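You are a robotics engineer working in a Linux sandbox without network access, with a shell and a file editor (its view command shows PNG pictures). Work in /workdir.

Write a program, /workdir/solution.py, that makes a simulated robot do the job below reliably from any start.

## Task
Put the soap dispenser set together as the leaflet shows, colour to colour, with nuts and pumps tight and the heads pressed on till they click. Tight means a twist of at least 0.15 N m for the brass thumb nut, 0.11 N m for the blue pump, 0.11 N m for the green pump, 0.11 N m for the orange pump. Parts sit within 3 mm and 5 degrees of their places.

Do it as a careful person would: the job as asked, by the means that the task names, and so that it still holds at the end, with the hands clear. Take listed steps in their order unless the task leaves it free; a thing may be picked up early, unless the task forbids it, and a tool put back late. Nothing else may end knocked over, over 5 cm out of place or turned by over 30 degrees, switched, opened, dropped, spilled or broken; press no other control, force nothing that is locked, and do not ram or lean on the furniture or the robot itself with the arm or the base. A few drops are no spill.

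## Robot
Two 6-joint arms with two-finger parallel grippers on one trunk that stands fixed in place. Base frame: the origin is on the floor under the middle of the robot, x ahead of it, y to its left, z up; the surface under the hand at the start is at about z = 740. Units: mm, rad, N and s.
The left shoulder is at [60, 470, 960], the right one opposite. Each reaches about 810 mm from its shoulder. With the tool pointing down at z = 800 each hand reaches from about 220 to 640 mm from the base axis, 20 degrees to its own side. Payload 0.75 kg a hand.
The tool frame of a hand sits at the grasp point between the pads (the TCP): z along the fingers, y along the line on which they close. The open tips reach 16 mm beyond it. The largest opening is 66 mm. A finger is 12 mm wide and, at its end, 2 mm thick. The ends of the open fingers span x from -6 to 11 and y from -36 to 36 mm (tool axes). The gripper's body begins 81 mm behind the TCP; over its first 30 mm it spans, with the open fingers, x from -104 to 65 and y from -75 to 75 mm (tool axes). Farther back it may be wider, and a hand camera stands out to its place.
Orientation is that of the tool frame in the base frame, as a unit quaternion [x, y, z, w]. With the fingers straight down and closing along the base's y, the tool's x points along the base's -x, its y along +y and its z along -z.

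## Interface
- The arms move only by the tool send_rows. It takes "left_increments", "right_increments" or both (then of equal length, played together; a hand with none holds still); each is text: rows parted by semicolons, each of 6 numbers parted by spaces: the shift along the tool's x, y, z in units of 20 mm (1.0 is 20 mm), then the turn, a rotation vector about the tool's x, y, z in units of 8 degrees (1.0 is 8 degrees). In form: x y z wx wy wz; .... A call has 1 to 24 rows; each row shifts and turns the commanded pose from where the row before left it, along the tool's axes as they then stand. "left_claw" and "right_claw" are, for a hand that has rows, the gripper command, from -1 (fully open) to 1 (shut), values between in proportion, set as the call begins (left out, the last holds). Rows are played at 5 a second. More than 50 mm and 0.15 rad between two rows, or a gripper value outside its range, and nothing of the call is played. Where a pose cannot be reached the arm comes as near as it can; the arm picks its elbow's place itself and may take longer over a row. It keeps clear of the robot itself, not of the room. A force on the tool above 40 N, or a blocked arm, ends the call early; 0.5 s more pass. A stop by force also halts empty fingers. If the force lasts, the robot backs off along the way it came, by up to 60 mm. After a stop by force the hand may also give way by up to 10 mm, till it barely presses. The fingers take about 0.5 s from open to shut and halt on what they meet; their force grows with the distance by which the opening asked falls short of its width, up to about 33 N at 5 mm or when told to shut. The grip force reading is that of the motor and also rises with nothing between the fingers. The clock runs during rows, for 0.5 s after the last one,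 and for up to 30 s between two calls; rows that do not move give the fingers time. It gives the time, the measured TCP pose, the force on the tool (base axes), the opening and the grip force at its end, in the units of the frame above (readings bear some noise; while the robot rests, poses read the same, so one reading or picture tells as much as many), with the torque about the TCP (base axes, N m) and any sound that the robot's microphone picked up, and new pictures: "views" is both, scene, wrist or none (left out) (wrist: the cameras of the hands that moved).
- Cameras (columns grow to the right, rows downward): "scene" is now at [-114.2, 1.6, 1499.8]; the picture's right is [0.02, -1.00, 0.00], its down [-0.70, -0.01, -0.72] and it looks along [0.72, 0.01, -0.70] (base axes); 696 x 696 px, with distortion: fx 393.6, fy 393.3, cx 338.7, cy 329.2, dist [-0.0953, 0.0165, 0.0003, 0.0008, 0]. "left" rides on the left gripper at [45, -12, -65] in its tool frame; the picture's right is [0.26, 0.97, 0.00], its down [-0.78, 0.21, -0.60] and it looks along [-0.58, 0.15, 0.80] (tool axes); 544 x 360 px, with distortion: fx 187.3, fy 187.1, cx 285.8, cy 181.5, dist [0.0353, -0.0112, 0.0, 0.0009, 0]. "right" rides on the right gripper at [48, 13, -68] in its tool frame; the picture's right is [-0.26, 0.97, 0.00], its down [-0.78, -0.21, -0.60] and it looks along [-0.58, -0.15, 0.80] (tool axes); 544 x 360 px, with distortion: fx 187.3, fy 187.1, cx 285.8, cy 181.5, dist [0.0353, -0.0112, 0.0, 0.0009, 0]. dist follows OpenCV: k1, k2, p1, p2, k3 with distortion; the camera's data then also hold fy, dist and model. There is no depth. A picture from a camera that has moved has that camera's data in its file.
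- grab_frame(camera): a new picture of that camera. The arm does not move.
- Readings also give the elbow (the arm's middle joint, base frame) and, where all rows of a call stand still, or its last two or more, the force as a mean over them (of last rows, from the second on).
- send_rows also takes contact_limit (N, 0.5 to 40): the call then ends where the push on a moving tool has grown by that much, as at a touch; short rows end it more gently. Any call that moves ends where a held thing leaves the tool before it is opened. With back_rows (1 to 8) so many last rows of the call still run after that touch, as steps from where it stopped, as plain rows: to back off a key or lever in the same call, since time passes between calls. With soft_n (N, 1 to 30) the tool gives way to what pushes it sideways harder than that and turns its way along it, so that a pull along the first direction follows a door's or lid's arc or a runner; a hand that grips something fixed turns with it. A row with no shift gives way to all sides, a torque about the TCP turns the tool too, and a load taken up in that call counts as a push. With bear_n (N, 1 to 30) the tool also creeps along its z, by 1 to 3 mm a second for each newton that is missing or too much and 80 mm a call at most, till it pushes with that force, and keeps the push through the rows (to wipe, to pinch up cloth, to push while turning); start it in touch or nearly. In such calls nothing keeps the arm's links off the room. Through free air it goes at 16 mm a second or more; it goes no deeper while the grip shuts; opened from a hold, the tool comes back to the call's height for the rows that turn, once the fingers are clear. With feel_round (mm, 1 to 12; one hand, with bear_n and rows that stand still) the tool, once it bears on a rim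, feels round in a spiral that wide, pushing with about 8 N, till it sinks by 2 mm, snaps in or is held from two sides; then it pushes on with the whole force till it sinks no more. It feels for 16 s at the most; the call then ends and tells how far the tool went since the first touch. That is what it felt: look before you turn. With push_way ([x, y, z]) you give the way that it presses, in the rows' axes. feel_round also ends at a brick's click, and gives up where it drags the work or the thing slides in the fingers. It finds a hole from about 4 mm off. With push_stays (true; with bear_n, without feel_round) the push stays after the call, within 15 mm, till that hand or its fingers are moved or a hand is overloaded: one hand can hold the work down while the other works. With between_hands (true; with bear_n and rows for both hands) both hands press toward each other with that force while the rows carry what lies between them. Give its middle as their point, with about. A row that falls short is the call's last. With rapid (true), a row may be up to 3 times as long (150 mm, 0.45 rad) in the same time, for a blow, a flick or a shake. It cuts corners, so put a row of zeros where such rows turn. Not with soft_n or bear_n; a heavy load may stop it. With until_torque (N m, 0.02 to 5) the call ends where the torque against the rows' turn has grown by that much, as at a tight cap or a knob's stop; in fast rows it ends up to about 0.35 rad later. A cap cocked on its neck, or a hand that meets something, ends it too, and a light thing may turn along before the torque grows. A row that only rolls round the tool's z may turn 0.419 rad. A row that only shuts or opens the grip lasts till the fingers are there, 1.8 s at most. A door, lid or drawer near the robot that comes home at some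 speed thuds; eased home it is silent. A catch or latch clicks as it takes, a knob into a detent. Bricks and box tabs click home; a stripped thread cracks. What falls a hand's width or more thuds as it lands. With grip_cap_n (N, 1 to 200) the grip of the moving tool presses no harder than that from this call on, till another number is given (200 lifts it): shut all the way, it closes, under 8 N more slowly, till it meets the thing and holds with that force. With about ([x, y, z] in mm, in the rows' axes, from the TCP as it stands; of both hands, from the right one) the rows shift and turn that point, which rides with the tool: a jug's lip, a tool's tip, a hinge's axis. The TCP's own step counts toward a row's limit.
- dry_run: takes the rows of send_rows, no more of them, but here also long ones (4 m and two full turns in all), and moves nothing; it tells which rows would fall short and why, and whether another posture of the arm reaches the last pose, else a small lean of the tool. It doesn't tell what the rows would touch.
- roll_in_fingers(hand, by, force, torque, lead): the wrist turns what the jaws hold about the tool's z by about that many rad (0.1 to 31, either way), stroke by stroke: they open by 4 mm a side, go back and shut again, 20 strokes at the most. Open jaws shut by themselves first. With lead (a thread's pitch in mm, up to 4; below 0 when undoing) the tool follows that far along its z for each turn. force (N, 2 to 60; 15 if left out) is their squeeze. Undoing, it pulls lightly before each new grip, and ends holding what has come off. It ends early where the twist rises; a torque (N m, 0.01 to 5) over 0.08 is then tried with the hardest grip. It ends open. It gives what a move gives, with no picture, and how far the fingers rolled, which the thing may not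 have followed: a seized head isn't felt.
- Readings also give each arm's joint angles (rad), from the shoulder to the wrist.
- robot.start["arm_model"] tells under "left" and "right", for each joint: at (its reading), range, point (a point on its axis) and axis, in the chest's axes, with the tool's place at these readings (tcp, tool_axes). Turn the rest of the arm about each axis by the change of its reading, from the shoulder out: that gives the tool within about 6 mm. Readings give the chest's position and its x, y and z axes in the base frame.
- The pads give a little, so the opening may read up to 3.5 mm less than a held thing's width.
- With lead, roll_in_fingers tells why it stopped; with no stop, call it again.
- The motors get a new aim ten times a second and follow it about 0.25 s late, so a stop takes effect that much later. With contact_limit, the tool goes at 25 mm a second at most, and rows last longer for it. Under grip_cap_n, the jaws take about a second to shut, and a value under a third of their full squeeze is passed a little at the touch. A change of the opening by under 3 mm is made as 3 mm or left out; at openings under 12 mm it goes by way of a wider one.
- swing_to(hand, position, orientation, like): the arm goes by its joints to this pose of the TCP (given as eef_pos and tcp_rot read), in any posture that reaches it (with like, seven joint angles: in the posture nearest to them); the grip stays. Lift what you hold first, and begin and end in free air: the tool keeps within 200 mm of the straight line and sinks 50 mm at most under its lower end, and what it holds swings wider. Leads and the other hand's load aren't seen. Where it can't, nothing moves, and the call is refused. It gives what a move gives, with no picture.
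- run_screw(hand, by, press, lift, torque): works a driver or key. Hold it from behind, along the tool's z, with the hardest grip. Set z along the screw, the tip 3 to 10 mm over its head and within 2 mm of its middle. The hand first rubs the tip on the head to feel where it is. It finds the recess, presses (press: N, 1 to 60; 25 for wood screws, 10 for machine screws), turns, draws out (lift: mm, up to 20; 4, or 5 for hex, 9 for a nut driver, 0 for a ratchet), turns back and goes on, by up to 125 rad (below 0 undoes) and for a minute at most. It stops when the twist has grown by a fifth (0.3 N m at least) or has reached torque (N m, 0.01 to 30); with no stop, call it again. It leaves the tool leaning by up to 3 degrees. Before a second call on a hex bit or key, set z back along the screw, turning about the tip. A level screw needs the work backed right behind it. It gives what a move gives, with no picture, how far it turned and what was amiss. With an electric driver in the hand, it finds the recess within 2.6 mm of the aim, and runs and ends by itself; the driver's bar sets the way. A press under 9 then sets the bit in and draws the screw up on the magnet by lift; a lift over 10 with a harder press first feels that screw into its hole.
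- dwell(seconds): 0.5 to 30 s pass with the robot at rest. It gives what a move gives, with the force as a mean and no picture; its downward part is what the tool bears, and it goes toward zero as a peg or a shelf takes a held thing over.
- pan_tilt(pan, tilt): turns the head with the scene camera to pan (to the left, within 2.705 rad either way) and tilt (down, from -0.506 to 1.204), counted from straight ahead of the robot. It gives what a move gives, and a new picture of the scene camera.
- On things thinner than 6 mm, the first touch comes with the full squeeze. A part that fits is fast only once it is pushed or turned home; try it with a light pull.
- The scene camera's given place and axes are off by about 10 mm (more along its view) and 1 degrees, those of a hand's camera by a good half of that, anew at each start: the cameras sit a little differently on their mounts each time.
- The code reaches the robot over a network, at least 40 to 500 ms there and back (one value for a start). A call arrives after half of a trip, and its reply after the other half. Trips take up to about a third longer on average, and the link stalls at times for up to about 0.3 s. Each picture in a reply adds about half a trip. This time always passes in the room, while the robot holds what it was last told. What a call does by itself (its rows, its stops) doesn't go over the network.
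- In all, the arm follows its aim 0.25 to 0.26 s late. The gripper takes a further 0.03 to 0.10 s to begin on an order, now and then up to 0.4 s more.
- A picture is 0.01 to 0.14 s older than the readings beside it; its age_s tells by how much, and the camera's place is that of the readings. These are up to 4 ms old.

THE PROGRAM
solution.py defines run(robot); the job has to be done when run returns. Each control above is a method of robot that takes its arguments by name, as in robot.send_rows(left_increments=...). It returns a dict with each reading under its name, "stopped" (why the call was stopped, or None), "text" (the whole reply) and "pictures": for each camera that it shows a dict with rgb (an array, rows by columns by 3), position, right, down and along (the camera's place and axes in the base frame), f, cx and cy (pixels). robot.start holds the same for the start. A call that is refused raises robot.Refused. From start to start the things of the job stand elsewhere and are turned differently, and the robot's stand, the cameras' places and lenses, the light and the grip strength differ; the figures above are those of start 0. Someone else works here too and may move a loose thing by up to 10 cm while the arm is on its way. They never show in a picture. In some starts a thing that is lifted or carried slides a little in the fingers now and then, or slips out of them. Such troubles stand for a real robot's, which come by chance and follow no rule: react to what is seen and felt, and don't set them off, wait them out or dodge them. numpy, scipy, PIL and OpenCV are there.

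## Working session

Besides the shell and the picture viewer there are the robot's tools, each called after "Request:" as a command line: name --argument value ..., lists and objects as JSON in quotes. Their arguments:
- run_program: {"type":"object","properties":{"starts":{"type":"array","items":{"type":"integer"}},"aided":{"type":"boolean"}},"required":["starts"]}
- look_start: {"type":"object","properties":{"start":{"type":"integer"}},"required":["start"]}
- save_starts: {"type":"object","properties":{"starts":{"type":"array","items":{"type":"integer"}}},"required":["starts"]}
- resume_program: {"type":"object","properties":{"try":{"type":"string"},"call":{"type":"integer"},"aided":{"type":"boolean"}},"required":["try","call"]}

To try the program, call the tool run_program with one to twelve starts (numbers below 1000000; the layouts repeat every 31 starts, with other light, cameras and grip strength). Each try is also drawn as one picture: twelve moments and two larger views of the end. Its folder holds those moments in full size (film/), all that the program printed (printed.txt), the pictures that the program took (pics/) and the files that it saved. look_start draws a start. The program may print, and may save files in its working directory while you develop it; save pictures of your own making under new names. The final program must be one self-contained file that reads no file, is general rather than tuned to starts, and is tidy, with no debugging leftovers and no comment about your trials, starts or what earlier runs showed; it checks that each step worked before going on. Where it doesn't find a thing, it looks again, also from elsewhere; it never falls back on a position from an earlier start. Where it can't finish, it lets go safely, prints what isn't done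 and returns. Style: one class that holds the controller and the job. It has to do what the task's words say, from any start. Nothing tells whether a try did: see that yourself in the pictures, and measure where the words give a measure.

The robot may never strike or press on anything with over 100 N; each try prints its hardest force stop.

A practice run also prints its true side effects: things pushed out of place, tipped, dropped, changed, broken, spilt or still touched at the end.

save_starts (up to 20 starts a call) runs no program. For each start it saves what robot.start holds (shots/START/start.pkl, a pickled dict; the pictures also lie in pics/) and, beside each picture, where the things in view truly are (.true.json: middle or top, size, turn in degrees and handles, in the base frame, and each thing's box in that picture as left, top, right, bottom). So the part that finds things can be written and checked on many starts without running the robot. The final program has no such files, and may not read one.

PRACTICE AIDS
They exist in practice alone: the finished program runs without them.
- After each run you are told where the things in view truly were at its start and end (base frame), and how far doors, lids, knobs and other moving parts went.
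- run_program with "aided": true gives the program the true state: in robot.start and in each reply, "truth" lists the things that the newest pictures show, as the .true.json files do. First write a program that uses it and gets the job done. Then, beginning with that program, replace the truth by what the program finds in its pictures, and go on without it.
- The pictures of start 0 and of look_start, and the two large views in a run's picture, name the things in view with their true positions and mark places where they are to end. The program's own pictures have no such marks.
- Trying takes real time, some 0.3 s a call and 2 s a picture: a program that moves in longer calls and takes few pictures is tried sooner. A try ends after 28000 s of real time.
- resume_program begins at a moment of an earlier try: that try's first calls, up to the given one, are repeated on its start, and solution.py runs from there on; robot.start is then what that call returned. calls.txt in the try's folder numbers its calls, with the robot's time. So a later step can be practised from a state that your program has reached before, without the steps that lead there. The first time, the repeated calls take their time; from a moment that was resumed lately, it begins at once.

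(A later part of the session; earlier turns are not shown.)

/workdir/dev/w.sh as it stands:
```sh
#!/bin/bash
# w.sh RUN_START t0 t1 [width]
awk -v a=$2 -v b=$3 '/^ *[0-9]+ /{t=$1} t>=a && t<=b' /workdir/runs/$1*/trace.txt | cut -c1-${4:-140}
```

Request:
run_program --starts '[216,217,221,229,230,238,233,200]' --aided true

```text
start 216: the program ran to its end; ended at 2508 s after 1316 calls; force stops 3, the hardest at 42 N; side effects: none; picture: runs/073_start216/film.png
truly, at the start (base frame, mm): neck bar middle [290.0, -33.0, 759.0], turned -99.0 degrees; blue dispenser bottle middle [576.0, 315.0, 800.0], turned 164.0 degrees; green dispenser bottle middle [285.0, 233.0, 800.0], turned 129.0 degrees; orange dispenser bottle middle [496.0, 463.0, 800.0], turned 160.0 degrees; brass thumb nut middle [367.0, 196.0, 748.0], turned 114.0 degrees; brass thumb nut middle [471.0, 256.0, 748.0], turned 77.0 degrees; blue pump middle [528.0, -469.0, 754.0], turned 137.0 degrees; blue pump head middle [430.0, -457.0, 751.0], turned -30.0 degrees; green pump middle [461.0, -400.0, 754.0], turned -88.0 degrees; green pump head middle [286.0, -351.0, 751.0], turned 58.0 degrees; orange pump middle [227.0, -209.0, 754.0], turned 88.0 degrees; orange pump head middle [552.0, -207.0, 751.0], turned -2.0 degrees; bar rest middle [290.0, -33.0, 748.0], turned -99.0 degrees; pump holder middle [518.0, -395.0, 794.0], turned -102.0 degrees; peg board middle [333.0, -338.0, 752.0], turned -102.0 degrees; dispenser stand middle [468.0, -50.0, 803.0], turned -90.0 degrees
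truly, at the end (base frame, mm): neck bar middle [464.0, -48.0, 850.0], turned -89.0 degrees; blue dispenser bottle middle [462.0, 36.0, 810.0], turned 92.0 degrees; green dispenser bottle middle [463.0, -49.0, 810.0], turned -88.0 degrees; orange dispenser bottle middle [467.0, -133.0, 810.0], turned 94.0 degrees; brass thumb nut middle [467.0, -192.0, 862.0], turned -18.0 degrees; brass thumb nut middle [461.0, 94.0, 862.0], turned 53.0 degrees; blue pump middle [462.0, 36.0, 826.0], turned 65.0 degrees; blue pump head middle [450.0, 36.0, 893.0], turned -89.0 degrees; green pump middle [463.0, -49.0, 826.0], turned -106.0 degrees; green pump head middle [452.0, -49.0, 893.0], turned -89.0 degrees; orange pump middle [467.0, -133.0, 826.0], turned -10.0 degrees; orange pump head middle [455.0, -133.0, 893.0], turned -88.0 degrees; pump holder middle [490.0, -395.0, 794.0], turned -133.0 degrees
12 done; real 3509

start 217: the program ran to its end; ended at 2820 s after 1531 calls; force stops 0; side effects: none; picture: runs/073_start217/film.png
truly, at the start (base frame, mm): neck bar middle [389.0, 44.0, 759.0], turned -93.0 degrees; blue dispenser bottle middle [539.0, 517.0, 800.0], turned 118.0 degrees; green dispenser bottle middle [376.0, 280.0, 800.0], turned -103.0 degrees; orange dispenser bottle middle [583.0, 302.0, 800.0], turned 9.0 degrees; brass thumb nut middle [737.0, 486.0, 748.0], turned -136.0 degrees; brass thumb nut middle [388.0, 457.0, 748.0], turned 48.0 degrees; blue pump middle [567.0, -433.0, 754.0], turned -52.0 degrees; blue pump head middle [356.0, -324.0, 751.0], turned -108.0 degrees; green pump middle [696.0, -386.0, 754.0], turned 108.0 degrees; green pump head middle [579.0, -231.0, 751.0], turned -28.0 degrees; orange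 pump middle [716.0, -273.0, 754.0], turned 82.0 degrees; orange pump head middle [485.0, 55.0, 751.0], turned 49.0 degrees; bar rest middle [389.0, 44.0, 748.0], turned -93.0 degrees; dispenser stand middle [568.0, 50.0, 803.0], turned -90.0 degrees; peg board middle [521.0, -258.0, 752.0], turned -102.0 degrees
truly, at the end (base frame, mm): neck bar middle [566.0, 48.0, 850.0], turned -90.0 degrees; blue dispenser bottle middle [567.0, 135.0, 810.0], turned 88.0 degrees; green dispenser bottle middle [565.0, 49.0, 810.0], turned -89.0 degrees; orange dispenser bottle middle [566.0, -35.0, 810.0], turned -90.0 degrees; brass thumb nut middle [566.0, 193.0, 862.0], turned 160.0 degrees; brass thumb nut middle [564.0, -93.0, 862.0], turned -142.0 degrees; blue pump middle [567.0, 135.0, 826.0], turned -94.0 degrees; blue pump head middle [555.0, 135.0, 893.0], turned -91.0 degrees; green pump middle [565.0, 49.0, 826.0], turned -10.0 degrees; green pump head middle [554.0, 49.0, 893.0], turned -90.0 degrees; orange pump middle [566.0, -35.0, 826.0], turned -1.0 degrees; orange pump head middle [554.0, -35.0, 893.0], turned -89.0 degrees
12 done; real 3877

start 221: the program ran to its end; ended at 2337 s after 1367 calls; force stops 0; side effects: none; picture: runs/073_start221/film.png
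truly, at the start (base frame, mm): neck bar middle [345.0, 144.0, 759.0], turned -99.0 degrees; blue dispenser bottle middle [494.0, 442.0, 800.0], turned -137.0 degrees; green dispenser bottle middle [705.0, 491.0, 800.0], turned -24.0 degrees; orange dispenser bottle middle [356.0, 366.0, 800.0], turned -91.0 degrees; brass thumb nut middle [339.0, 460.0, 748.0], turned 77.0 degrees; brass thumb nut middle [478.0, 342.0, 748.0], turned 67.0 degrees; blue pump middle [703.0, -167.0, 754.0], turned 2.0 degrees; blue pump head middle [311.0, -130.0, 751.0], turned -20.0 degrees; green pump middle [668.0, -116.0, 753.0], turned -5.0 degrees; green pump head middle [313.0, -65.0, 751.0], turned 65.0 degrees; orange pump middle [441.0, 61.0, 754.0], turned 80.0 degrees; orange pump head middle [600.0, 20.0, 751.0], turned 48.0 degrees; dispenser stand middle [518.0, 150.0, 803.0], turned -90.0 degrees; bar rest middle [345.0, 144.0, 748.0], turned -99.0 degrees; peg board middle [398.0, -160.0, 752.0], turned -90.0 degrees; leaflet middle [821.0, 145.0, 873.0], turned -85.0 degrees
truly, at the end (base frame, mm): neck bar middle [517.0, 147.0, 850.0], turned -89.0 degrees; blue dispenser bottle middle [516.0, 231.0, 810.0], turned 90.0 degrees; green dispenser bottle middle [516.0, 147.0, 810.0], turned -87.0 degrees; orange dispenser bottle middle [518.0, 62.0, 810.0], turned -90.0 degrees; brass thumb nut middle [515.0, 290.0, 862.0], turned -3.0 degrees; brass thumb nut middle [519.0, 4.0, 862.0], turned 121.0 degrees; blue pump middle [516.0, 231.0, 826.0], turned 59.0 degrees; blue pump head middle [505.0, 231.0, 893.0], turned -90.0 degrees; green pump middle [516.0, 147.0, 826.0], turned -29.0 degrees; green pump head middle [505.0, 147.0, 894.0], turned -89.0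 degrees; orange pump middle [518.0, 62.0, 826.0], turned 13.0 degrees; orange pump head middle [506.0, 62.0, 893.0], turned -89.0 degrees
12 done; real 3231

start 229: the program ran to its end; ended at 2904 s after 1357 calls; force stops 0; side effects: none; picture: runs/073_start229/film.png
truly, at the start (base frame, mm): neck bar middle [281.0, 126.0, 759.0], turned -95.0 degrees; blue dispenser bottle middle [527.0, 394.0, 800.0], turned 32.0 degrees; green dispenser bottle middle [566.0, 191.0, 800.0], turned 85.0 degrees; orange dispenser bottle middle [298.0, 460.0, 800.0], turned 16.0 degrees; brass thumb nut middle [389.0, -18.0, 748.0], turned -109.0 degrees; brass thumb nut middle [328.0, 372.0, 748.0], turned 106.0 degrees; blue pump middle [547.0, -188.0, 754.0], turned 136.0 degrees; blue pump head middle [583.0, -279.0, 751.0], turned 111.0 degrees; green pump middle [542.0, -88.0, 754.0], turned -113.0 degrees; green pump head middle [299.0, -309.0, 751.0], turned -111.0 degrees; orange pump middle [572.0, 72.0, 754.0], turned 50.0 degrees; orange pump head middle [311.0, -345.0, 751.0], turned 157.0 degrees; peg board middle [314.0, -156.0, 752.0], turned -114.0 degrees; pump holder middle [488.0, -220.0, 794.0], turned -90.0 degrees; bar rest middle [281.0, 126.0, 748.0], turned -95.0 degrees; dispenser stand middle [468.0, 100.0, 803.0], turned -90.0 degrees
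truly, at the end (base frame, mm): neck bar middle [466.0, 101.0, 850.0], turned -89.0 degrees; blue dispenser bottle middle [466.0, 187.0, 810.0], turned 89.0 degrees; green dispenser bottle middle [466.0, 101.0, 810.0], turned 93.0 degrees; orange dispenser bottle middle [468.0, 15.0, 810.0], turned 92.0 degrees; brass thumb nut middle [468.0, -42.0, 862.0], turned -75.0 degrees; brass thumb nut middle [466.0, 244.0, 862.0], turned 128.0 degrees; blue pump middle [466.0, 187.0, 826.0], turned -7.0 degrees; blue pump head middle [454.0, 187.0, 894.0], turned -91.0 degrees; green pump middle [466.0, 101.0, 826.0], turned 25.0 degrees; green pump head middle [455.0, 100.0, 894.0], turned -88.0 degrees; orange pump middle [468.0, 15.0, 826.0], turned -11.0 degrees; orange pump head middle [456.0, 15.0, 893.0], turned -89.0 degrees
12 done; real 3660

start 230: the program ran to its end; ended at 2691 s after 1383 calls; force stops 0; side effects: none; picture: runs/073_start230/film.png
truly, at the start (base frame, mm): neck bar middle [354.0, 68.0, 759.0], turned -97.0 degrees; blue dispenser bottle middle [348.0, 286.0, 800.0], turned -144.0 degrees; green dispenser bottle middle [394.0, 512.0, 800.0], turned 91.0 degrees; orange dispenser bottle middle [592.0, 443.0, 800.0], turned 83.0 degrees; brass thumb nut middle [612.0, 198.0, 748.0], turned 146.0 degrees; brass thumb nut middle [447.0, 296.0, 748.0], turned 22.0 degrees; blue pump middle [697.0, -340.0, 754.0], turned -164.0 degrees; blue pump head middle [315.0, -255.0, 751.0], turned -164.0 degrees; green pump middle [581.0, -170.0, 754.0], turned 174.0 degrees; green pump head middle [367.0, -191.0, 763.0], turned 5.0 degrees; orange pump middle [537.0, -363.0, 754.0], turned 156.0 degrees; orange pump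 head middle [315.0, -172.0, 751.0], turned 166.0 degrees; bar rest middle [354.0, 68.0, 748.0], turned -97.0 degrees; peg board middle [391.0, -240.0, 752.0], turned -85.0 degrees; dispenser stand middle [518.0, 100.0, 803.0], turned -90.0 degrees; pump holder middle [635.0, -240.0, 794.0], turned -101.0 degrees
truly, at the end (base frame, mm): neck bar middle [518.0, 98.0, 850.0], turned -90.0 degrees; blue dispenser bottle middle [517.0, 184.0, 810.0], turned -89.0 degrees; green dispenser bottle middle [516.0, 100.0, 810.0], turned 90.0 degrees; orange dispenser bottle middle [516.0, 15.0, 810.0], turned 89.0 degrees; brass thumb nut middle [516.0, -44.0, 862.0], turned -176.0 degrees; brass thumb nut middle [517.0, 242.0, 862.0], turned -69.0 degrees; blue pump middle [517.0, 184.0, 826.0], turned 22.0 degrees; blue pump head middle [506.0, 184.0, 893.0], turned -90.0 degrees; green pump middle [516.0, 100.0, 826.0], turned 50.0 degrees; green pump head middle [505.0, 100.0, 893.0], turned -90.0 degrees; orange pump middle [516.0, 15.0, 826.0], turned -59.0 degrees; orange pump head middle [505.0, 15.0, 893.0], turned -91.0 degrees
12 done; real 3638

start 238: the program ran to its end; ended at 2854 s after 1420 calls; force stops 0; side effects: none; picture: runs/073_start238/film.png
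truly, at the start (base frame, mm): neck bar middle [359.0, 157.0, 759.0], turned -109.0 degrees; blue dispenser bottle middle [572.0, 389.0, 800.0], turned 70.0 degrees; green dispenser bottle middle [507.0, 636.0, 800.0], turned 125.0 degrees; orange dispenser bottle middle [420.0, 446.0, 800.0], turned 108.0 degrees; brass thumb nut middle [606.0, 288.0, 748.0], turned 30.0 degrees; brass thumb nut middle [582.0, 538.0, 748.0], turned 175.0 degrees; blue pump middle [615.0, -245.0, 754.0], turned -62.0 degrees; blue pump head middle [505.0, -335.0, 751.0], turned 1.0 degrees; green pump middle [607.0, 54.0, 754.0], turned 75.0 degrees; green pump head middle [483.0, -170.0, 750.0], turned -100.0 degrees; orange pump middle [629.0, -57.0, 754.0], turned 45.0 degrees; orange pump head middle [381.0, -105.0, 751.0], turned 63.0 degrees; dispenser stand middle [518.0, 150.0, 803.0], turned -90.0 degrees; bar rest middle [359.0, 157.0, 748.0], turned -109.0 degrees; peg board middle [384.0, -210.0, 752.0], turned -68.0 degrees; pump holder middle [538.0, -170.0, 794.0], turned -90.0 degrees
truly, at the end (base frame, mm): neck bar middle [510.0, 150.0, 850.0], turned -91.0 degrees; blue dispenser bottle middle [512.0, 233.0, 810.0], turned 88.0 degrees; green dispenser bottle middle [510.0, 149.0, 810.0], turned 89.0 degrees; orange dispenser bottle middle [509.0, 64.0, 810.0], turned 90.0 degrees; brass thumb nut middle [507.0, 5.0, 862.0], turned 57.0 degrees; brass thumb nut middle [514.0, 291.0, 862.0], turned 118.0 degrees; blue pump middle [512.0, 233.0, 826.0], turned 55.0 degrees; blue pump head middle [501.0, 233.0, 893.0], turned -92.0 degrees; green pump middle [510.0, 149.0, 826.0], turned -4.0 degrees; green pump head middle [499.0, 149.0, 894.0], turned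 -91.0 degrees; orange pump middle [509.0, 64.0, 826.0], turned 17.0 degrees; orange pump head middle [497.0, 64.0, 893.0], turned -91.0 degrees
12 done; real 3616

start 233: the program ran to its end; ended at 2190 s after 1185 calls; force stops 0; side effects: none; picture: runs/073_start233/film.png
truly, at the start (base frame, mm): neck bar middle [272.0, -81.0, 759.0], turned -93.0 degrees; blue dispenser bottle middle [402.0, 275.0, 800.0], turned -149.0 degrees; green dispenser bottle middle [366.0, 156.0, 800.0], turned 126.0 degrees; orange dispenser bottle middle [388.0, 382.0, 800.0], turned 163.0 degrees; brass thumb nut middle [555.0, 19.0, 748.0], turned -32.0 degrees; brass thumb nut middle [460.0, 168.0, 748.0], turned 114.0 degrees; blue pump middle [621.0, -175.0, 753.0], turned 171.0 degrees; blue pump head middle [381.0, -154.0, 751.0], turned 27.0 degrees; green pump middle [630.0, -559.0, 754.0], turned -136.0 degrees; green pump head middle [276.0, -425.0, 751.0], turned -147.0 degrees; orange pump middle [610.0, -88.0, 754.0], turned 89.0 degrees; orange pump head middle [240.0, -298.0, 751.0], turned 32.0 degrees; peg board middle [348.0, -410.0, 752.0], turned -90.0 degrees; bar rest middle [272.0, -81.0, 748.0], turned -93.0 degrees; dispenser stand middle [468.0, -100.0, 803.0], turned -90.0 degrees; pump holder middle [522.0, -477.0, 794.0], turned -58.0 degrees
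truly, at the end (base frame, mm): neck bar middle [471.0, -99.0, 850.0], turned -90.0 degrees; blue dispenser bottle middle [470.0, -14.0, 810.0], turned 89.0 degrees; green dispenser bottle middle [470.0, -100.0, 810.0], turned 92.0 degrees; orange dispenser bottle middle [469.0, -185.0, 810.0], turned 91.0 degrees; brass thumb nut middle [470.0, -243.0, 862.0], turned -5.0 degrees; brass thumb nut middle [469.0, 43.0, 862.0], turned 80.0 degrees; blue pump middle [470.0, -14.0, 826.0], turned 1.0 degrees; blue pump head middle [459.0, -14.0, 894.0], turned -90.0 degrees; green pump middle [470.0, -100.0, 826.0], turned 9.0 degrees; green pump head middle [459.0, -100.0, 893.0], turned -90.0 degrees; orange pump middle [469.0, -185.0, 826.0], turned -39.0 degrees; orange pump head middle [457.0, -185.0, 893.0], turned -90.0 degrees; pump holder middle [522.0, -477.0, 794.0], turned -58.0 degrees; peg board middle [348.0, -410.0, 752.0], turned -90.0 degrees
12 done; real 3049

start 200: the program ran to its end; ended at 2245 s after 1091 calls; force stops 0; side effects: none; picture: runs/073_start200/film.png
truly, at the start (base frame, mm): neck bar middle [358.0, 77.0, 759.0], turned -87.0 degrees; blue dispenser bottle middle [278.0, 288.0, 800.0], turned -172.0 degrees; green dispenser bottle middle [613.0, 248.0, 800.0], turned 145.0 degrees; orange dispenser bottle middle [363.0, 520.0, 800.0], turned 170.0 degrees; brass thumb nut middle [606.0, -74.0, 748.0], turned 149.0 degrees; brass thumb nut middle [463.0, 426.0, 748.0], turned 151.0 degrees; blue pump middle [400.0, -483.0, 754.0], turned 129.0 degrees; green pump middle [236.0, -303.0, 754.0], turned 96.0 degrees; green pump head middle [246.0, -126.0, 751.0], turned 161.0 degrees; orange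 pump middle [608.0, -6.0, 754.0], turned 60.0 degrees; orange pump head middle [343.0, -380.0, 763.0], turned 71.0 degrees; pump holder middle [488.0, -270.0, 794.0], turned -90.0 degrees; bar rest middle [358.0, 77.0, 748.0], turned -87.0 degrees; peg board middle [365.0, -304.0, 752.0], turned -91.0 degrees; dispenser stand middle [468.0, 50.0, 803.0], turned -90.0 degrees
truly, at the end (base frame, mm): neck bar middle [465.0, 51.0, 850.0], turned -90.0 degrees; blue dispenser bottle middle [465.0, 135.0, 810.0], turned -93.0 degrees; green dispenser bottle middle [464.0, 50.0, 810.0], turned 90.0 degrees; orange dispenser bottle middle [465.0, -35.0, 810.0], turned -89.0 degrees; brass thumb nut middle [464.0, -93.0, 862.0], turned 26.0 degrees; brass thumb nut middle [466.0, 193.0, 862.0], turned 26.0 degrees; blue pump middle [465.0, 135.0, 826.0], turned -88.0 degrees; blue pump head middle [453.0, 136.0, 894.0], turned -91.0 degrees; green pump middle [464.0, 50.0, 826.0], turned 25.0 degrees; green pump head middle [453.0, 50.0, 893.0], turned -90.0 degrees; orange pump middle [465.0, -35.0, 826.0], turned -9.0 degrees; orange pump head middle [454.0, -35.0, 893.0], turned -89.0 degrees
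12 done; real 3033
```

```bash
cd /workdir; cat dev/s.sh; N=14 dev/s.sh 073
```

```text
#!/bin/bash
# s.sh RUN.. : setbacks and endings
for r in "$@"; do for d in /workdir/runs/${r}_*; do echo "== $(basename $d) done $(grep -c ' DONE' $d/trace.txt) last $(grep -E '^ *[0-9]+ ' $d/trace.txt | tail -1 | awk '{print $1}')"
awk '/^ *[0-9]+ /{t=$1} /^ *[0-9]+ +(REACH_FOR|SEAT|LAY_DOWN|TIGHTEN|PRESS_ON|DRAG|SEARCH|LEAVE)/{c=$2" "$3" "$4} /SETBACK|Error|^ +! /{print "  ",t,c,"|",substr($0,1,130)}' $d/trace.txt | grep -v 'heard: snap' | head -${N:-8}; done; done
== 073_start200 done 12 last 2240
== 073_start216 done 12 last 2506
   1269 REACH_FOR blue pump | SETBACK the blue pump has slipped in the fingers
   1287 SEAT blue pump | SETBACK the blue pump has slipped in the fingers
   1301 LAY_DOWN right  | SETBACK the blue pump has slipped in the fingers
   1312 LAY_DOWN right  | SETBACK the blue pump has slipped in the fingers
   1466 REACH_FOR green pump |      ! 1483 STOP swing stopped (right hand): the force on the tool passed its limit at 41 N (the readings are fro [ 396.  539. 114
   1466 REACH_FOR green pump | SETBACK the right arm stopped: stopped (right hand): the force on the tool passed its limit at 41 N (the readings are from after t
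   1487 REACH_FOR green pump |      ! 1500 STOP swing stopped (right hand): the force on the tool passed its limit at 42 N (the readings are fro [ 396.  539. 114
   1487 REACH_FOR green pump | SETBACK the right arm stopped: stopped (right hand): the force on the tool passed its limit at 42 N (the readings are from after t
   1517 REACH_FOR green pump | SETBACK the green pump isn't as it was
   1567 REACH_FOR blue head | SETBACK the blue head isn't as it was
   1605 REACH_FOR green pump | SETBACK the green pump has slipped in the fingers
   1651 SEAT green pump | SETBACK the green pump has slipped in the fingers
   2033 REACH_FOR blue head |      ! 2035 STOP send stopped in row 3 (right hand): the force on the tool passed its limit at 40 N (the reading [ 393.  539. 1145
   2033 REACH_FOR blue head | SETBACK the right arm stopped: stopped in row 3 (right hand): the force on the tool passed its limit at 40 N (the readings are fro
== 073_start217 done 12 last 2816
   1384 REACH_FOR right nut | SETBACK something is in the right hand's way
   1542 SEAT blue pump | SETBACK the blue bottle isn't as it was
   1637 LEAVE left blue | SETBACK the blue pump doesn't seem to sit right
   2556 REACH_FOR green head | SETBACK the right arm can't follow its way
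== 073_start221 done 12 last 2333
   472 REACH_FOR orange bottle | SETBACK the orange bottle isn't held well enough
   1394 REACH_FOR right nut | SETBACK something is in the left hand's way
   1777 REACH_FOR green pump |      ! 1840 STOP send stopped in row 22 (left hand): the held thing left the tool; the commanded pose is now the [528. 164. 872.] 
   1777 REACH_FOR green pump | SETBACK the left arm stopped: stopped in row 22 (left hand): the held thing left the tool; the commanded pose is now the measured 
== 073_start229 done 12 last 2904
   511 REACH_FOR orange pump | SETBACK there is no room to take the orange pump that way
   537 REACH_FOR orange pump | SETBACK there is no room to take the orange pump that way
   640 SEAT orange bottle | SETBACK the orange bottle isn't held well enough
== 073_start230 done 12 last 2688
   1543 SEAT blue pump | SETBACK the blue pump has slipped in the fingers
   1594 LAY_DOWN left left | SETBACK the blue pump has slipped in the fingers
== 073_start233 done 12 last 2188
== 073_start238 done 12 last 2850
   424 REACH_FOR blue pump | SETBACK there is no room to take the blue pump that way
   2788 REACH_FOR pump holder | SETBACK the right arm has no free way
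```

```bash
cd /workdir && cat dev/trace.py; ls runs/073_start216 | head -50
```

```text
import sys, pickle, time, traceback, base64, zlib
np.set_printoptions(suppress=True,linewidth=200,precision=1)
_print=print; _tf=open('trace.txt','w')
def print(*a,**k):
    _print(*[('SETBACK %s'%x if isinstance(x,Exception) else x) for x in a],file=_tf,flush=True)
STATE=globals().get('STATE'); STOP=globals().get('STOP'); TRIES=globals().get('TRIES',1); SHOTS=globals().get('SHOTS',())
SHN={id(v):k for k,v in {**SHAPES,'leaflet':LEAFLET,'rest':REST}.items()}
SHI={**SHAPES,'leaflet':LEAFLET,'rest':REST}
LOG=[]; CTX=['']; FITS=[]
def tname(n):
    c,k=(n.split()+[''])[:2]
    return {'bottle':c+' dispenser bottle','nut':'brass thumb nut','head':c+' pump head'}.get(k,{'stand':'dispenser stand','rest':'bar rest'}.get(n,n))
def wrapfit(f,tag):
    def g(views,shape,*a,**k):
        fit=f(views,shape,*a,**k)
        if CTX[0]: FITS.append((tag,fit.share,fit.swell))
        if CTX[0] and ('all' in SHOTS or shape.kind in SHOTS or (fit.share<.4 and CTX[0]!='near')):
            v=views if tag=='grip' else views[-1]; c=Record(**vars(v)); c.layers={}; c.match=None; c.rgb=v.rgb.clip(0,255).round().astype('uint8')
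            LOG.append(dict(tag=tag,ctx=CTX[0],view=c,shape=SHN.get(id(shape),'stand'),T=fit.T,share=fit.share,args=[x for x in a if isinstance(x,np.ndarray)],time=CTX[1]))
        return fit
    return g
fit_grip=wrapfit(fit_grip,'grip'); _fit_part=fit_part
class Stop(Exception): pass
class Dev(Assembler):
    def __init__(s,robot):
        super().__init__(robot); s.truth=[]; s.t0=time.time(); s.depth=0; s.calls=0
        if STATE:
            d=pickle.loads(zlib.decompress(base64.b64decode(STATE)))
            for t in d['things'].values(): t.shape=SHI[t.shape]
            vars(s).update(d)
            for t in s.things.values(): t.T[:3,:3]=Rotation.from_matrix(t.T[:3,:3]).as_matrix()
    def p(s,*a): print('%4.0f'%s.reading['time'],' '*s.depth+str(a[0]),*a[1:],flush=True)
    def note(s,r):
        if r.get('truth'): s.truth=r['truth']
        if 'time' in r:
            ex=[l for l in r['text'].split('\n') if ('leant' in l or 'heard' in l or 'touch' in l)]
            if ex: print('     !',*ex)
            if r.get('stopped') and 'torque grew' not in r['stopped']: print('     ! %.0f STOP'%r['time'],sys._getframe(1).f_code.co_name,r['stopped'][:90],*[np.round(r[h+'_eef_pos']) for h in HANDS])
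        return super().note(r)
    def true(s,name,near=None):
        c=[t for t in s.truth if t['name']==tname(name)]
        if not c: return None
        near=s.things[name].T[:3,3] if near is None else near
        return min(c,key=lambda t:np.linalg.norm(np.array(t['centre'])-near))
    def err(s,name):
        t=s.true(name)
        if t is None: return '?'
        th=s.things[name]; sh=STAND if th.shape.kind=='stand' else th.shape
        return '%s l%.0f/%s'%(apply(th.T,(sh.low+sh.high)/2)-t['centre'],lean(th.T),t['tilt'])
    def rel(s,name):
        t,st=s.true(name),s.true('stand')
        if t is None or st is None: return '?'
        R=rot_z(np.radians(st['yaw']+90)); return '%s yaw %s tilt %s stand %s %s'%(R.T@(np.array(t['centre'])-st['centre'])+[0,-SEATS[name][0],63],t['yaw']-st['yaw'],t['tilt'],st['centre'][:2],st['yaw'])
    def checkpoint(s,tag):
        d={k:v for k,v in vars(s).items() if k not in('robot','reading','truth','t0','depth','calls')}
        d['things']={k:Record(**{**vars(t),'shape':SHN[id(t.shape)]}) for k,t in s.things.items()}
        pickle.dump(d,open('state_%07.1f_%s.pkl'%(s.reading['time'],tag.replace(' ','_')),'wb'))
    def measure_grip(s,hand,view):
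        CTX[:]=['grip',s.reading['time']]; a=s.arms[hand]; g=a.grip; n=a.held; FITS.append(('',0,0))
        try: super().measure_grip(hand,view)
        finally:
            CTX[0]=''; d=to_vector(pose(None,-PAD)@a.grip@inverse(g)@pose(None,PAD))
            s.p('grip %.2f/%.1f gap %.1f'%(*FITS[-1][1:],s.gap(hand)),'d',d[:3],np.degrees(d[3:]).round(),'err',s.err(n))
    def refit(s,name,views,*a,**k):
        global fit_part
        CTX[:]=['near' if name!=getattr(s,'subject','') and name!='stand' else 'refit',s.reading['time']]; fit_part=wrapfit(_fit_part,'part'); T=s.things[name].T
        try: ok=super().refit(name,views,*a,**k)
        finally: CTX[0]=''; fit_part=_fit_part
        if not getattr(s,'quiet',0) or not ok.seen: s.p('refit',name,'%.2f/%.1f'%FITS[-1][1:],'d',s.things[name].T[:3,3]-T[:3,3],'err',s.err(name))
        return ok
    def peck(s,hand,goal,*a):
        super().peck(hand,goal,*a); n=s.arms[hand].held
        s.p('peck',(s.tool(hand)@s.arms[hand].grip)[:3,3]-s.seat_of(n)[:3,3])
    def off_seat(s,hand):
        r=super().off_seat(hand)
        if sys._getframe(1).f_code.co_name=='lower_tube': s.p('tube',r,'aim',((s.target(hand)-s.seated(hand))@s.arms[hand].grip)[:3,3],'F',np.array(s.reading[hand+'_wrist_force']))
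        return r
    def swing_round(s,hand,axis,angle,*a,**o):
        r=super().swing_round(hand,axis,angle,*a,**o)
        if 'until_torque' in o and (s.reading['stopped'] or o['until_torque']>SNUG) or not s.quiet or 0: s.p('turn %.0f/%.0f %s gap %.1f/%.0f'%(np.degrees(r),np.degrees(angle),o.get('until_torque',''),s.gap(hand),s.reading[hand+'_finger_force']),s.rel(s.subject),(s.true(s.subject.split()[0]+' bottle') or {}).get('yaw',''))
        return r
    def attempt(s,step,*a):
        tag=step.__name__+' '+(a[0] if a and isinstance(a[0],str) else '')
        if s.things and not (s.fitted and 'keep' in tag) and not (a and a[0] in s.done): s.checkpoint(tag)
        if STOP and STOP in tag and 'keep' not in tag: raise Stop
        if TRIES==1: return step(*a)
        return super().attempt(step,*a)
    def search(s,name):
        try: super().search(name)
        except Setback as e:
            s.nf=getattr(s,'nf',0)+('to be found' in str(e))
            if s.nf>1: print(e); raise Stop
            raise
        s.p('found',name,s.err(name))
    def recover(s,*a):
        s.checkpoint('recover'); super().recover(*a)
    def survey(s):
        if not s.homes: super().survey()
    def keep_in_reach(s,name):
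        if not s.fitted: super().keep_in_reach(name)
    def fit(s,name):
        if name not in s.done: super().fit(name); s.p('DONE',name,s.rel(name),'bottle',(s.true(name.split()[0]+' bottle') or {}).get('yaw',''),'real %.0f'%(time.time()-s.t0))
def mv(m): return '%s c%.0f w%d tilt%.0f e%.2f%s'%(m.hand,m.cost,getattr(m,'width',0),180-lean(forward(m.hand,m.q)),m.q[2],' turn%.0f'%np.degrees(m.angle) if hasattr(m,'angle') else '')
def traced(name):
    f=getattr(Dev,name)
    def g(s,*a,**k):
        s.p(name.upper(),*[x if isinstance(x,(str,int)) else mv(x) for x in a if isinstance(x,(str,int)) or hasattr(x,'cost')]); s.depth+=1
        if a and isinstance(a[0],str) and a[0] in s.things: s.subject=a[0]
        q=getattr(s,'quiet',0); s.quiet=name=='tighten'
        try: return f(s,*a,**k)
        finally: s.depth-=1; s.quiet=q
    g.__name__=name; setattr(Dev,name,g)
for n in ('peek','reach_for','seat','lower_tube','lay_down','tighten','press_on','face_front','search','make_way','recover','leave','press','drag','put_back','rake'):
    if hasattr(Dev,n): traced(n)
def run(robot):
    x=Dev(robot)
    try: x.work()
    except Stop: pass
    except Exception: print(''.join(traceback.format_exc().splitlines(True)[-9:]))
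    finally:
        _print(len(x.done),'done; real %.0f'%(time.time()-x.t0)); x.checkpoint('end'); pickle.dump(LOG[-150:],open('log.pkl','wb'))
calls.txt
film
film.png
log.pkl
pics
printed.txt
solution.py
state_00192.8_fit_orange_bottle.pkl
state_00192.8_keep_in_reach_blue_head.pkl
state_00192.8_keep_in_reach_blue_pump.pkl
state_00192.8_keep_in_reach_green_head.pkl
state_00192.8_keep_in_reach_green_pump.pkl
state_00192.8_keep_in_reach_left_nut.pkl
state_00192.8_keep_in_reach_orange_head.pkl
state_00192.8_keep_in_reach_orange_pump.pkl
state_00192.8_keep_in_reach_right_nut.pkl
state_00344.2_fit_green_bottle.pkl
state_00386.8_fit_blue_bottle.pkl
state_00426.1_fit_neck_bar.pkl
state_00471.9_fit_left_nut.pkl
state_00832.5_fit_right_nut.pkl
state_01251.9_fit_blue_pump.pkl
state_01268.7_recover.pkl
state_01287.1_recover.pkl
state_01300.7_recover.pkl
state_01311.8_recover.pkl
state_01466.3_fit_green_pump.pkl
state_01483.3_recover.pkl
state_01500.1_recover.pkl
state_01517.3_recover.pkl
state_01566.7_recover.pkl
state_01605.3_recover.pkl
state_01656.3_recover.pkl
state_01847.2_fit_orange_pump.pkl
state_02016.7_fit_blue_head.pkl
state_02035.0_recover.pkl
state_02180.6_recover.pkl
state_02230.0_fit_green_head.pkl
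state_02317.3_fit_orange_head.pkl
state_02402.6_recover.pkl
state_02505.9_rest_arms_.pkl
state_02508.3_end.pkl
state_02508.3_rest_arms_.pkl
trace.txt
```

```bash
cd /workdir && dev/w.sh 073_start216 1240 1700 200 | cut -c1-220; grep -n "holder" runs/073_start216/trace.txt | head -30
```

```text
1246  turn -22/-46 0.2 gap 23.6/15 [  0.5  -0.  122. ] yaw 71.0 tilt 0 stand [464.0, -49.0] -89.0 
1248  LEAVE right right nut
1252   refit stand 0.91/0.2 d [ 0.4  0.2 -0.1] err [ 2.4 -3.8 -1.2] l0/0
1252   refit right nut 0.82/0.4 d [ 0.3 -0.5 -0.3] err [ 1.6 -4.1 -2. ] l1/0
1252 DONE right nut [  0.5  -0.  122. ] yaw 71.0 tilt 0 stand [464.0, -49.0] -89.0 bottle  real 1988
1252 REACH_FOR blue pump right c4 w30 tilt20 e1.05
1257  refit blue pump 0.90/-0.1 d [-0.6  0.8  1. ] err [-2.7 -5.3 -3.1] l88/88
1260  refit blue pump 0.92/-0.1 d [ 0.2 -0.1  0.3] err [-2.5 -5.4 -2.9] l88/88
1260  refit pump holder 0.74/0.1 d [-0.5  2.3 -0.1] err [-1.9 -3.  -1.7] l0/0
1260  refit green pump 0.71/-0.6 d [ 0.8 -1.8  1.5] err [-1.5 -8.1 -1.1] l87/88
1260  refit blue head 0.08/-0.0 d [0. 0. 0.] err [-2.4 -5.6 -0.8] l0/0
1264 grip 0.87/0.2 gap 28.8 d [-0.4 -0.1  0.1] [0. 0. 0.] err [-2.6 -4.9 -2.9] l88/88
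1269 grip 0.90/0.1 gap 29.2 d [1.8 0.3 1.6] [ 1. 35. -0.] err [-3.2 -4.5 -1.3] l52/51
SETBACK the blue pump has slipped in the fingers
1269 RECOVER blue pump
1279 SEAT blue pump right c4 w30 tilt31 e1.09
1287  grip 0.83/0.2 gap 28.4 d [ 1.8 -0.2  2.1] [ 0. 30. -2.] err [ 5.4 -5.8 -1.1] l29/29
SETBACK the blue pump has slipped in the fingers
1287 RECOVER blue pump
1291 LAY_DOWN right
1301  grip 0.92/0.1 gap 28.4 d [ 1.5  0.5 -4.3] [  2. -19.  -1.] err [-3.  -5.4 -3.1] l37/36
SETBACK the blue pump has slipped in the fingers
1301 RECOVER blue pump
1310 LAY_DOWN right
1312  grip 0.87/0.1 gap 28.4 d [ 0.7  0.1 -1.2] [  0. -14.  -1.] err [-2.5 -5.9 -2.4] l53/53
SETBACK the blue pump has slipped in the fingers
1312 RECOVER blue pump
1318 SEAT blue pump right c7 w30 tilt33 e1.19
1326  grip 0.84/-0.1 gap 28.4 d [ 0.3 -0.  -0.3] [0. 0. 0.] err [ 4.8 -5.4  0.5] l1/0
1326  refit stand 0.75/0.3 d [ 2.6 -1.   0.9] err [ 5.  -4.7 -0.3] l0/0
1326  refit blue bottle 0.00/0.0 d [0. 0. 0.] err [ 6.4 -5.2 -0. ] l0/0
1326  PEEK right blue bottle
1330   grip 0.83/-0.1 gap 28.4 d [-0.  -0.1  0. ] [0. 0. 0.] err [ 4.9 -4.4  0.5] l0/1
1333  refit stand 0.67/0.1 d [-0.3  0.5  0.2] err [ 4.7 -4.2 -0.1] l0/0
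1333  refit blue bottle 0.72/0.4 d [-0.8  0.4 -0.3] err [ 5.2 -4.8 -0.1] l0/0
1333  LOWER_TUBE right
1335   grip 0.93/-0.2 gap 28.4 d [-0.2 -0.1  1.6] [-1. -1. -0.] err [ 4.6 -5.1  0.3] l1/2
1335   refit stand 0.75/0.1 d [-0.2 -0.1  0. ] err [ 4.6 -4.3 -0. ] l0/0
1335   refit blue bottle 0.71/0.3 d [ 0.1 -0.2  0.2] err [ 5.1 -4.9  0.3] l0/0
1337   tube [ -0.8   0.3 114.7] aim [ -0.  -0. 116.] F [13.4 15.6  1.5]
1338   tube [ -0.9   2.1 102.6] aim [  0.   0. 101.] F [0.5 2.2 4.4]
1340   tube [ 0.4  0.1 79. ] aim [ 0.  0. 78.] F [1.  1.2 3.8]
1342   tube [-0.6 -0.5 50.8] aim [-0. -0. 50.] F [0.6 2.4 3.8]
1343   tube [-0.2 -0.7 26. ] aim [-0. -0. 26.] F [0.7 2.8 3.9]
1345  grip 0.92/-0.2 gap 28.4 d [-0.1 -0.   0.1] [ 0. -0. -0.] err [ 4.2 -4.3 -0.3] l0/1
1345  refit stand 0.70/0.1 d [-0.4 -0.4  0.5] err [ 4.3 -4.7  0.4] l0/0
1345  refit blue bottle 0.71/0.2 d [0.5 0.2 0.1] err [ 4.9 -5.   0.9] l0/0
1350  peck [-1.  -1.1  3.1]
1353  LEAVE right blue pump
1357   refit stand 0.87/0.2 d [ 0.1  0.1 -0.7] err [ 4.3 -4.5 -0.3] l0/0
1357   refit blue pump 0.85/-0.1 d [ 0.8 -0.4 -1. ] err [ 4.9 -4.7 -1. ] l1/0
1357 TIGHTEN blue pump
1357  REACH_FOR blue pump left c9 w30 tilt36 e0.63 turn-151
1367   refit stand 0.64/0.1 d [-1.1  0.8 -0.1] err [ 3.  -3.7 -0.4] l0/0
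1367   refit blue pump 0.72/-0.2 d [ 0.   0.7 -1. ] err [ 3.2 -3.7 -1.2] l0/0
1435  turn -88/-151 0.06 gap 29.6/8 [ 0.5  2.  86. ] yaw 157.0 tilt 1 stand [464.0, -49.0] -89.0 87.0
1448  turn -6/-46 0.15 gap 29.2/12 [-0.5  1.  86. ] yaw 151.0 tilt 0 stand [464.0, -49.0] -89.0 85.0
1460  turn -19/-46 0.15 gap 29.6/14 [-0.5  1.  86. ] yaw 147.0 tilt 1 stand [464.0, -49.0] -89.0 85.0
1462  LEAVE left blue pump
1466   refit stand 0.60/-1.0 d [-0.8  0.1  0.1] err [ 1.9 -3.1  0.3] l0/0
1466   refit blue pump 0.83/-0.1 d [-0.4 -1.2 -2.3] err [ 4.2 -3.5 -2.4] l1/1
1466 DONE blue pump [-0.5  1.  86. ] yaw 148.0 tilt 1 stand [464.0, -49.0] -89.0 bottle 85.0 real 2260
1466 REACH_FOR green pump right c13 w12 tilt19 e2.14
     ! 1483 STOP swing stopped (right hand): the force on the tool passed its limit at 41 N (the readings are fro [ 396.  539. 1144.] [ 459. -383.  868.]
SETBACK the right arm stopped: stopped (right hand): the force on the tool passed its limit at 41 N (the readings are from after the stop); the commanded pose is now the measured one
1483 RECOVER green pump
1487 REACH_FOR green pump right c15 w30 tilt49 e1.84
     ! 1500 STOP swing stopped (right hand): the force on the tool passed its limit at 42 N (the readings are fro [ 396.  539. 1143.] [ 453. -351.  852.]
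SETBACK the right arm stopped: stopped (right hand): the force on the tool passed its limit at 42 N (the readings are from after the stop); the commanded pose is now the measured one
1500 RECOVER green pump
1502 REACH_FOR green pump right c15 w30 tilt29 e1.96
1517  refit green pump 0.02/0.2 d [0. 0. 0.] err [47.5 -7.1 -1.1] l87/88
SETBACK the green pump isn't as it was
1517 RECOVER green pump
1520  SEARCH green pump
1534   found green pump [-0.8 -4.  -2. ] l88/88
1534 MAKE_WAY green pump
1534  REACH_FOR blue head right c12 w10 tilt40 e2.09
1567   refit blue head 0.00/0.1 d [0. 0. 0.] err [ 58.6 -41.6  -0.8] l0/0
SETBACK the blue head isn't as it was
1567 RECOVER green pump
1570  SEARCH blue head
1587   found blue head [-1.6 -4.2 -0. ] l0/0
1587 REACH_FOR green pump right c4 w30 tilt16 e2.03
1594  refit green pump 0.85/-0.0 d [ 0.2 -1.2 -1.5] err [-0.8 -5.1 -3.4] l88/88
1596  refit green pump 0.86/-0.1 d [0.3 0.4 1.2] err [-0.5 -4.7 -2.1] l88/88
1596  refit peg board 0.82/-0.7 d [-0.8 -1.1 -1.2] err [-0.9 -4.  -2.2] l0/0
1596  refit blue head 0.65/-0.8 d [ 0.7  0.7 -0.1] err [-1.1 -3.5 -0.2] l0/0
1596  refit green head 0.82/-0.2 d [ 1.6 -0.1  1. ] err [-0.6 -3.8  0.1] l0/0
1601 grip 0.84/0.2 gap 29.0 d [-0.9 -0.1  0.5] [ 0.  0. -0.] err [-0.8 -5.7 -2.5] l88/88
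1605 grip 0.92/-0.1 gap 29.0 d [1.6 0.3 0.1] [-0. 31.  0.] err [-0.4 -4.3 -2.2] l58/58
SETBACK the green pump has slipped in the fingers
1605 RECOVER green pump
1614 SEAT green pump right c4 w30 tilt41 e1.26
1622  grip 0.62/-0.0 gap 28.8 d [-0.2 -0.5 -0.4] [ 0. -0.  0.] err [-10.9  -3.2  -3. ] l0/21
1622  refit stand 0.92/0.1 d [ 1.2 -1.9 -0.6] err [ 3.2 -5.2 -0.3] l0/0
1622  refit green bottle 0.20/0.1 d [0. 0. 0.] err [ 3.  -5.9 -0.1] l0/0
1622  PEEK right green bottle
1626   grip 0.67/-0.0 gap 28.8 d [-0.  -0.1  0.1] [ 0. -0.  0.] err [-11.5  -1.7  -2.9] l0/21
1628  refit stand 0.75/0.1 d [ 0.1  0.3 -0.1] err [ 3.2 -5.  -0.4] l0/0
1628  refit green bottle 0.63/0.3 d [-0.2  0.  -0.3] err [ 2.5 -5.7 -0.4] l0/0
1628  LOWER_TUBE right
1631   grip 0.66/-0.0 gap 28.8 d [ 0.1  0.1 -0.1] [-0. -0. -0.] err [-12.2  -3.1  -3.4] l0/21
1631   refit stand 0.80/0.1 d [-0.1 -0.1  0.2] err [ 3.2 -5.1 -0.2] l0/0
1631   refit green bottle 0.67/0.3 d [0.  0.1 0. ] err [ 2.4 -5.7 -0.2] l0/0
1633   tube [ -1.2   0.8 116.5] aim [ -0.   0. 116.] F [ 8.8 15.7  0.8]
1634   tube [ -1.1   0.3 101.5] aim [ -0.   0. 101.] F [0.9 1.3 4.3]
1636   tube [-1.3 -0.7 79.5] aim [ 0. -0. 78.] F [0.4 1.6 3.9]
1637   tube [-1.4 -0.8 51. ] aim [-0.  0. 50.] F [0.6 1.7 3.9]
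1639   tube [ 2.8 -4.  29.9] aim [ 0. -0. 26.] F [ 0.9 -1.8  3.1]
1643   tube [ -8.    0.6 116.4] aim [ -7.9   1.3 116. ] F [ 9.  13.9 -0.8]
1644   tube [ -8.5   0.3 102.5] aim [ -7.9   1.3 101. ] F [0.2 2.1 3.9]
1646   tube [-9.2  0.6 77.4] aim [-7.9  1.3 78. ] F [1.1 2.8 3.2]
1648   tube [-4.7  0.2 50.7] aim [-3.9  0.7 50. ] F [1. 1. 3.]
1649   tube [ 2.7 -3.  28.4] aim [ 0.  0. 26.] F [0.5 1.5 4.4]
1651  grip 0.83/-0.5 gap 28.8 d [1.9 0.6 0.9] [ 1. 25.  0.] err [ 2.5 -5.3  0.1] l25/27
SETBACK the green pump has slipped in the fingers
1656 RECOVER green pump
1658  SEARCH stand
1683   found stand [ 2.3 -3.5 -0.9] l0/0
1683 SEAT green pump right c4 w30 tilt17 e1.20
1696  grip 0.84/-0.4 gap 28.8 d [-0.  -0.   0.2] [-0.  1. -0.] err [ 4.  -6.5  0.3] l2/3
1696  refit stand 0.87/0.1 d [ 0.8 -0.9  0.5] err [ 3.4 -4.5 -0.4] l0/0
1696  refit green bottle 0.00/0.0 d [0. 0. 0.] err [ 2.7 -5.1 -0.4] l0/0
1696  PEEK right green bottle
1699   grip 0.91/-0.5 gap 28.8 d [ 0.   0.1 -0.1] [-0. -0. -0.] err [ 4.5 -5.3  0.3] l1/2
148:1260  refit pump holder 0.74/0.1 d [-0.5  2.3 -0.1] err [-1.9 -3.  -1.7] l0/0
483:2337  refit pump holder 0.14/-0.2 d [0. 0. 0.] err [26.1 -3.  -1.7] l0/0
```

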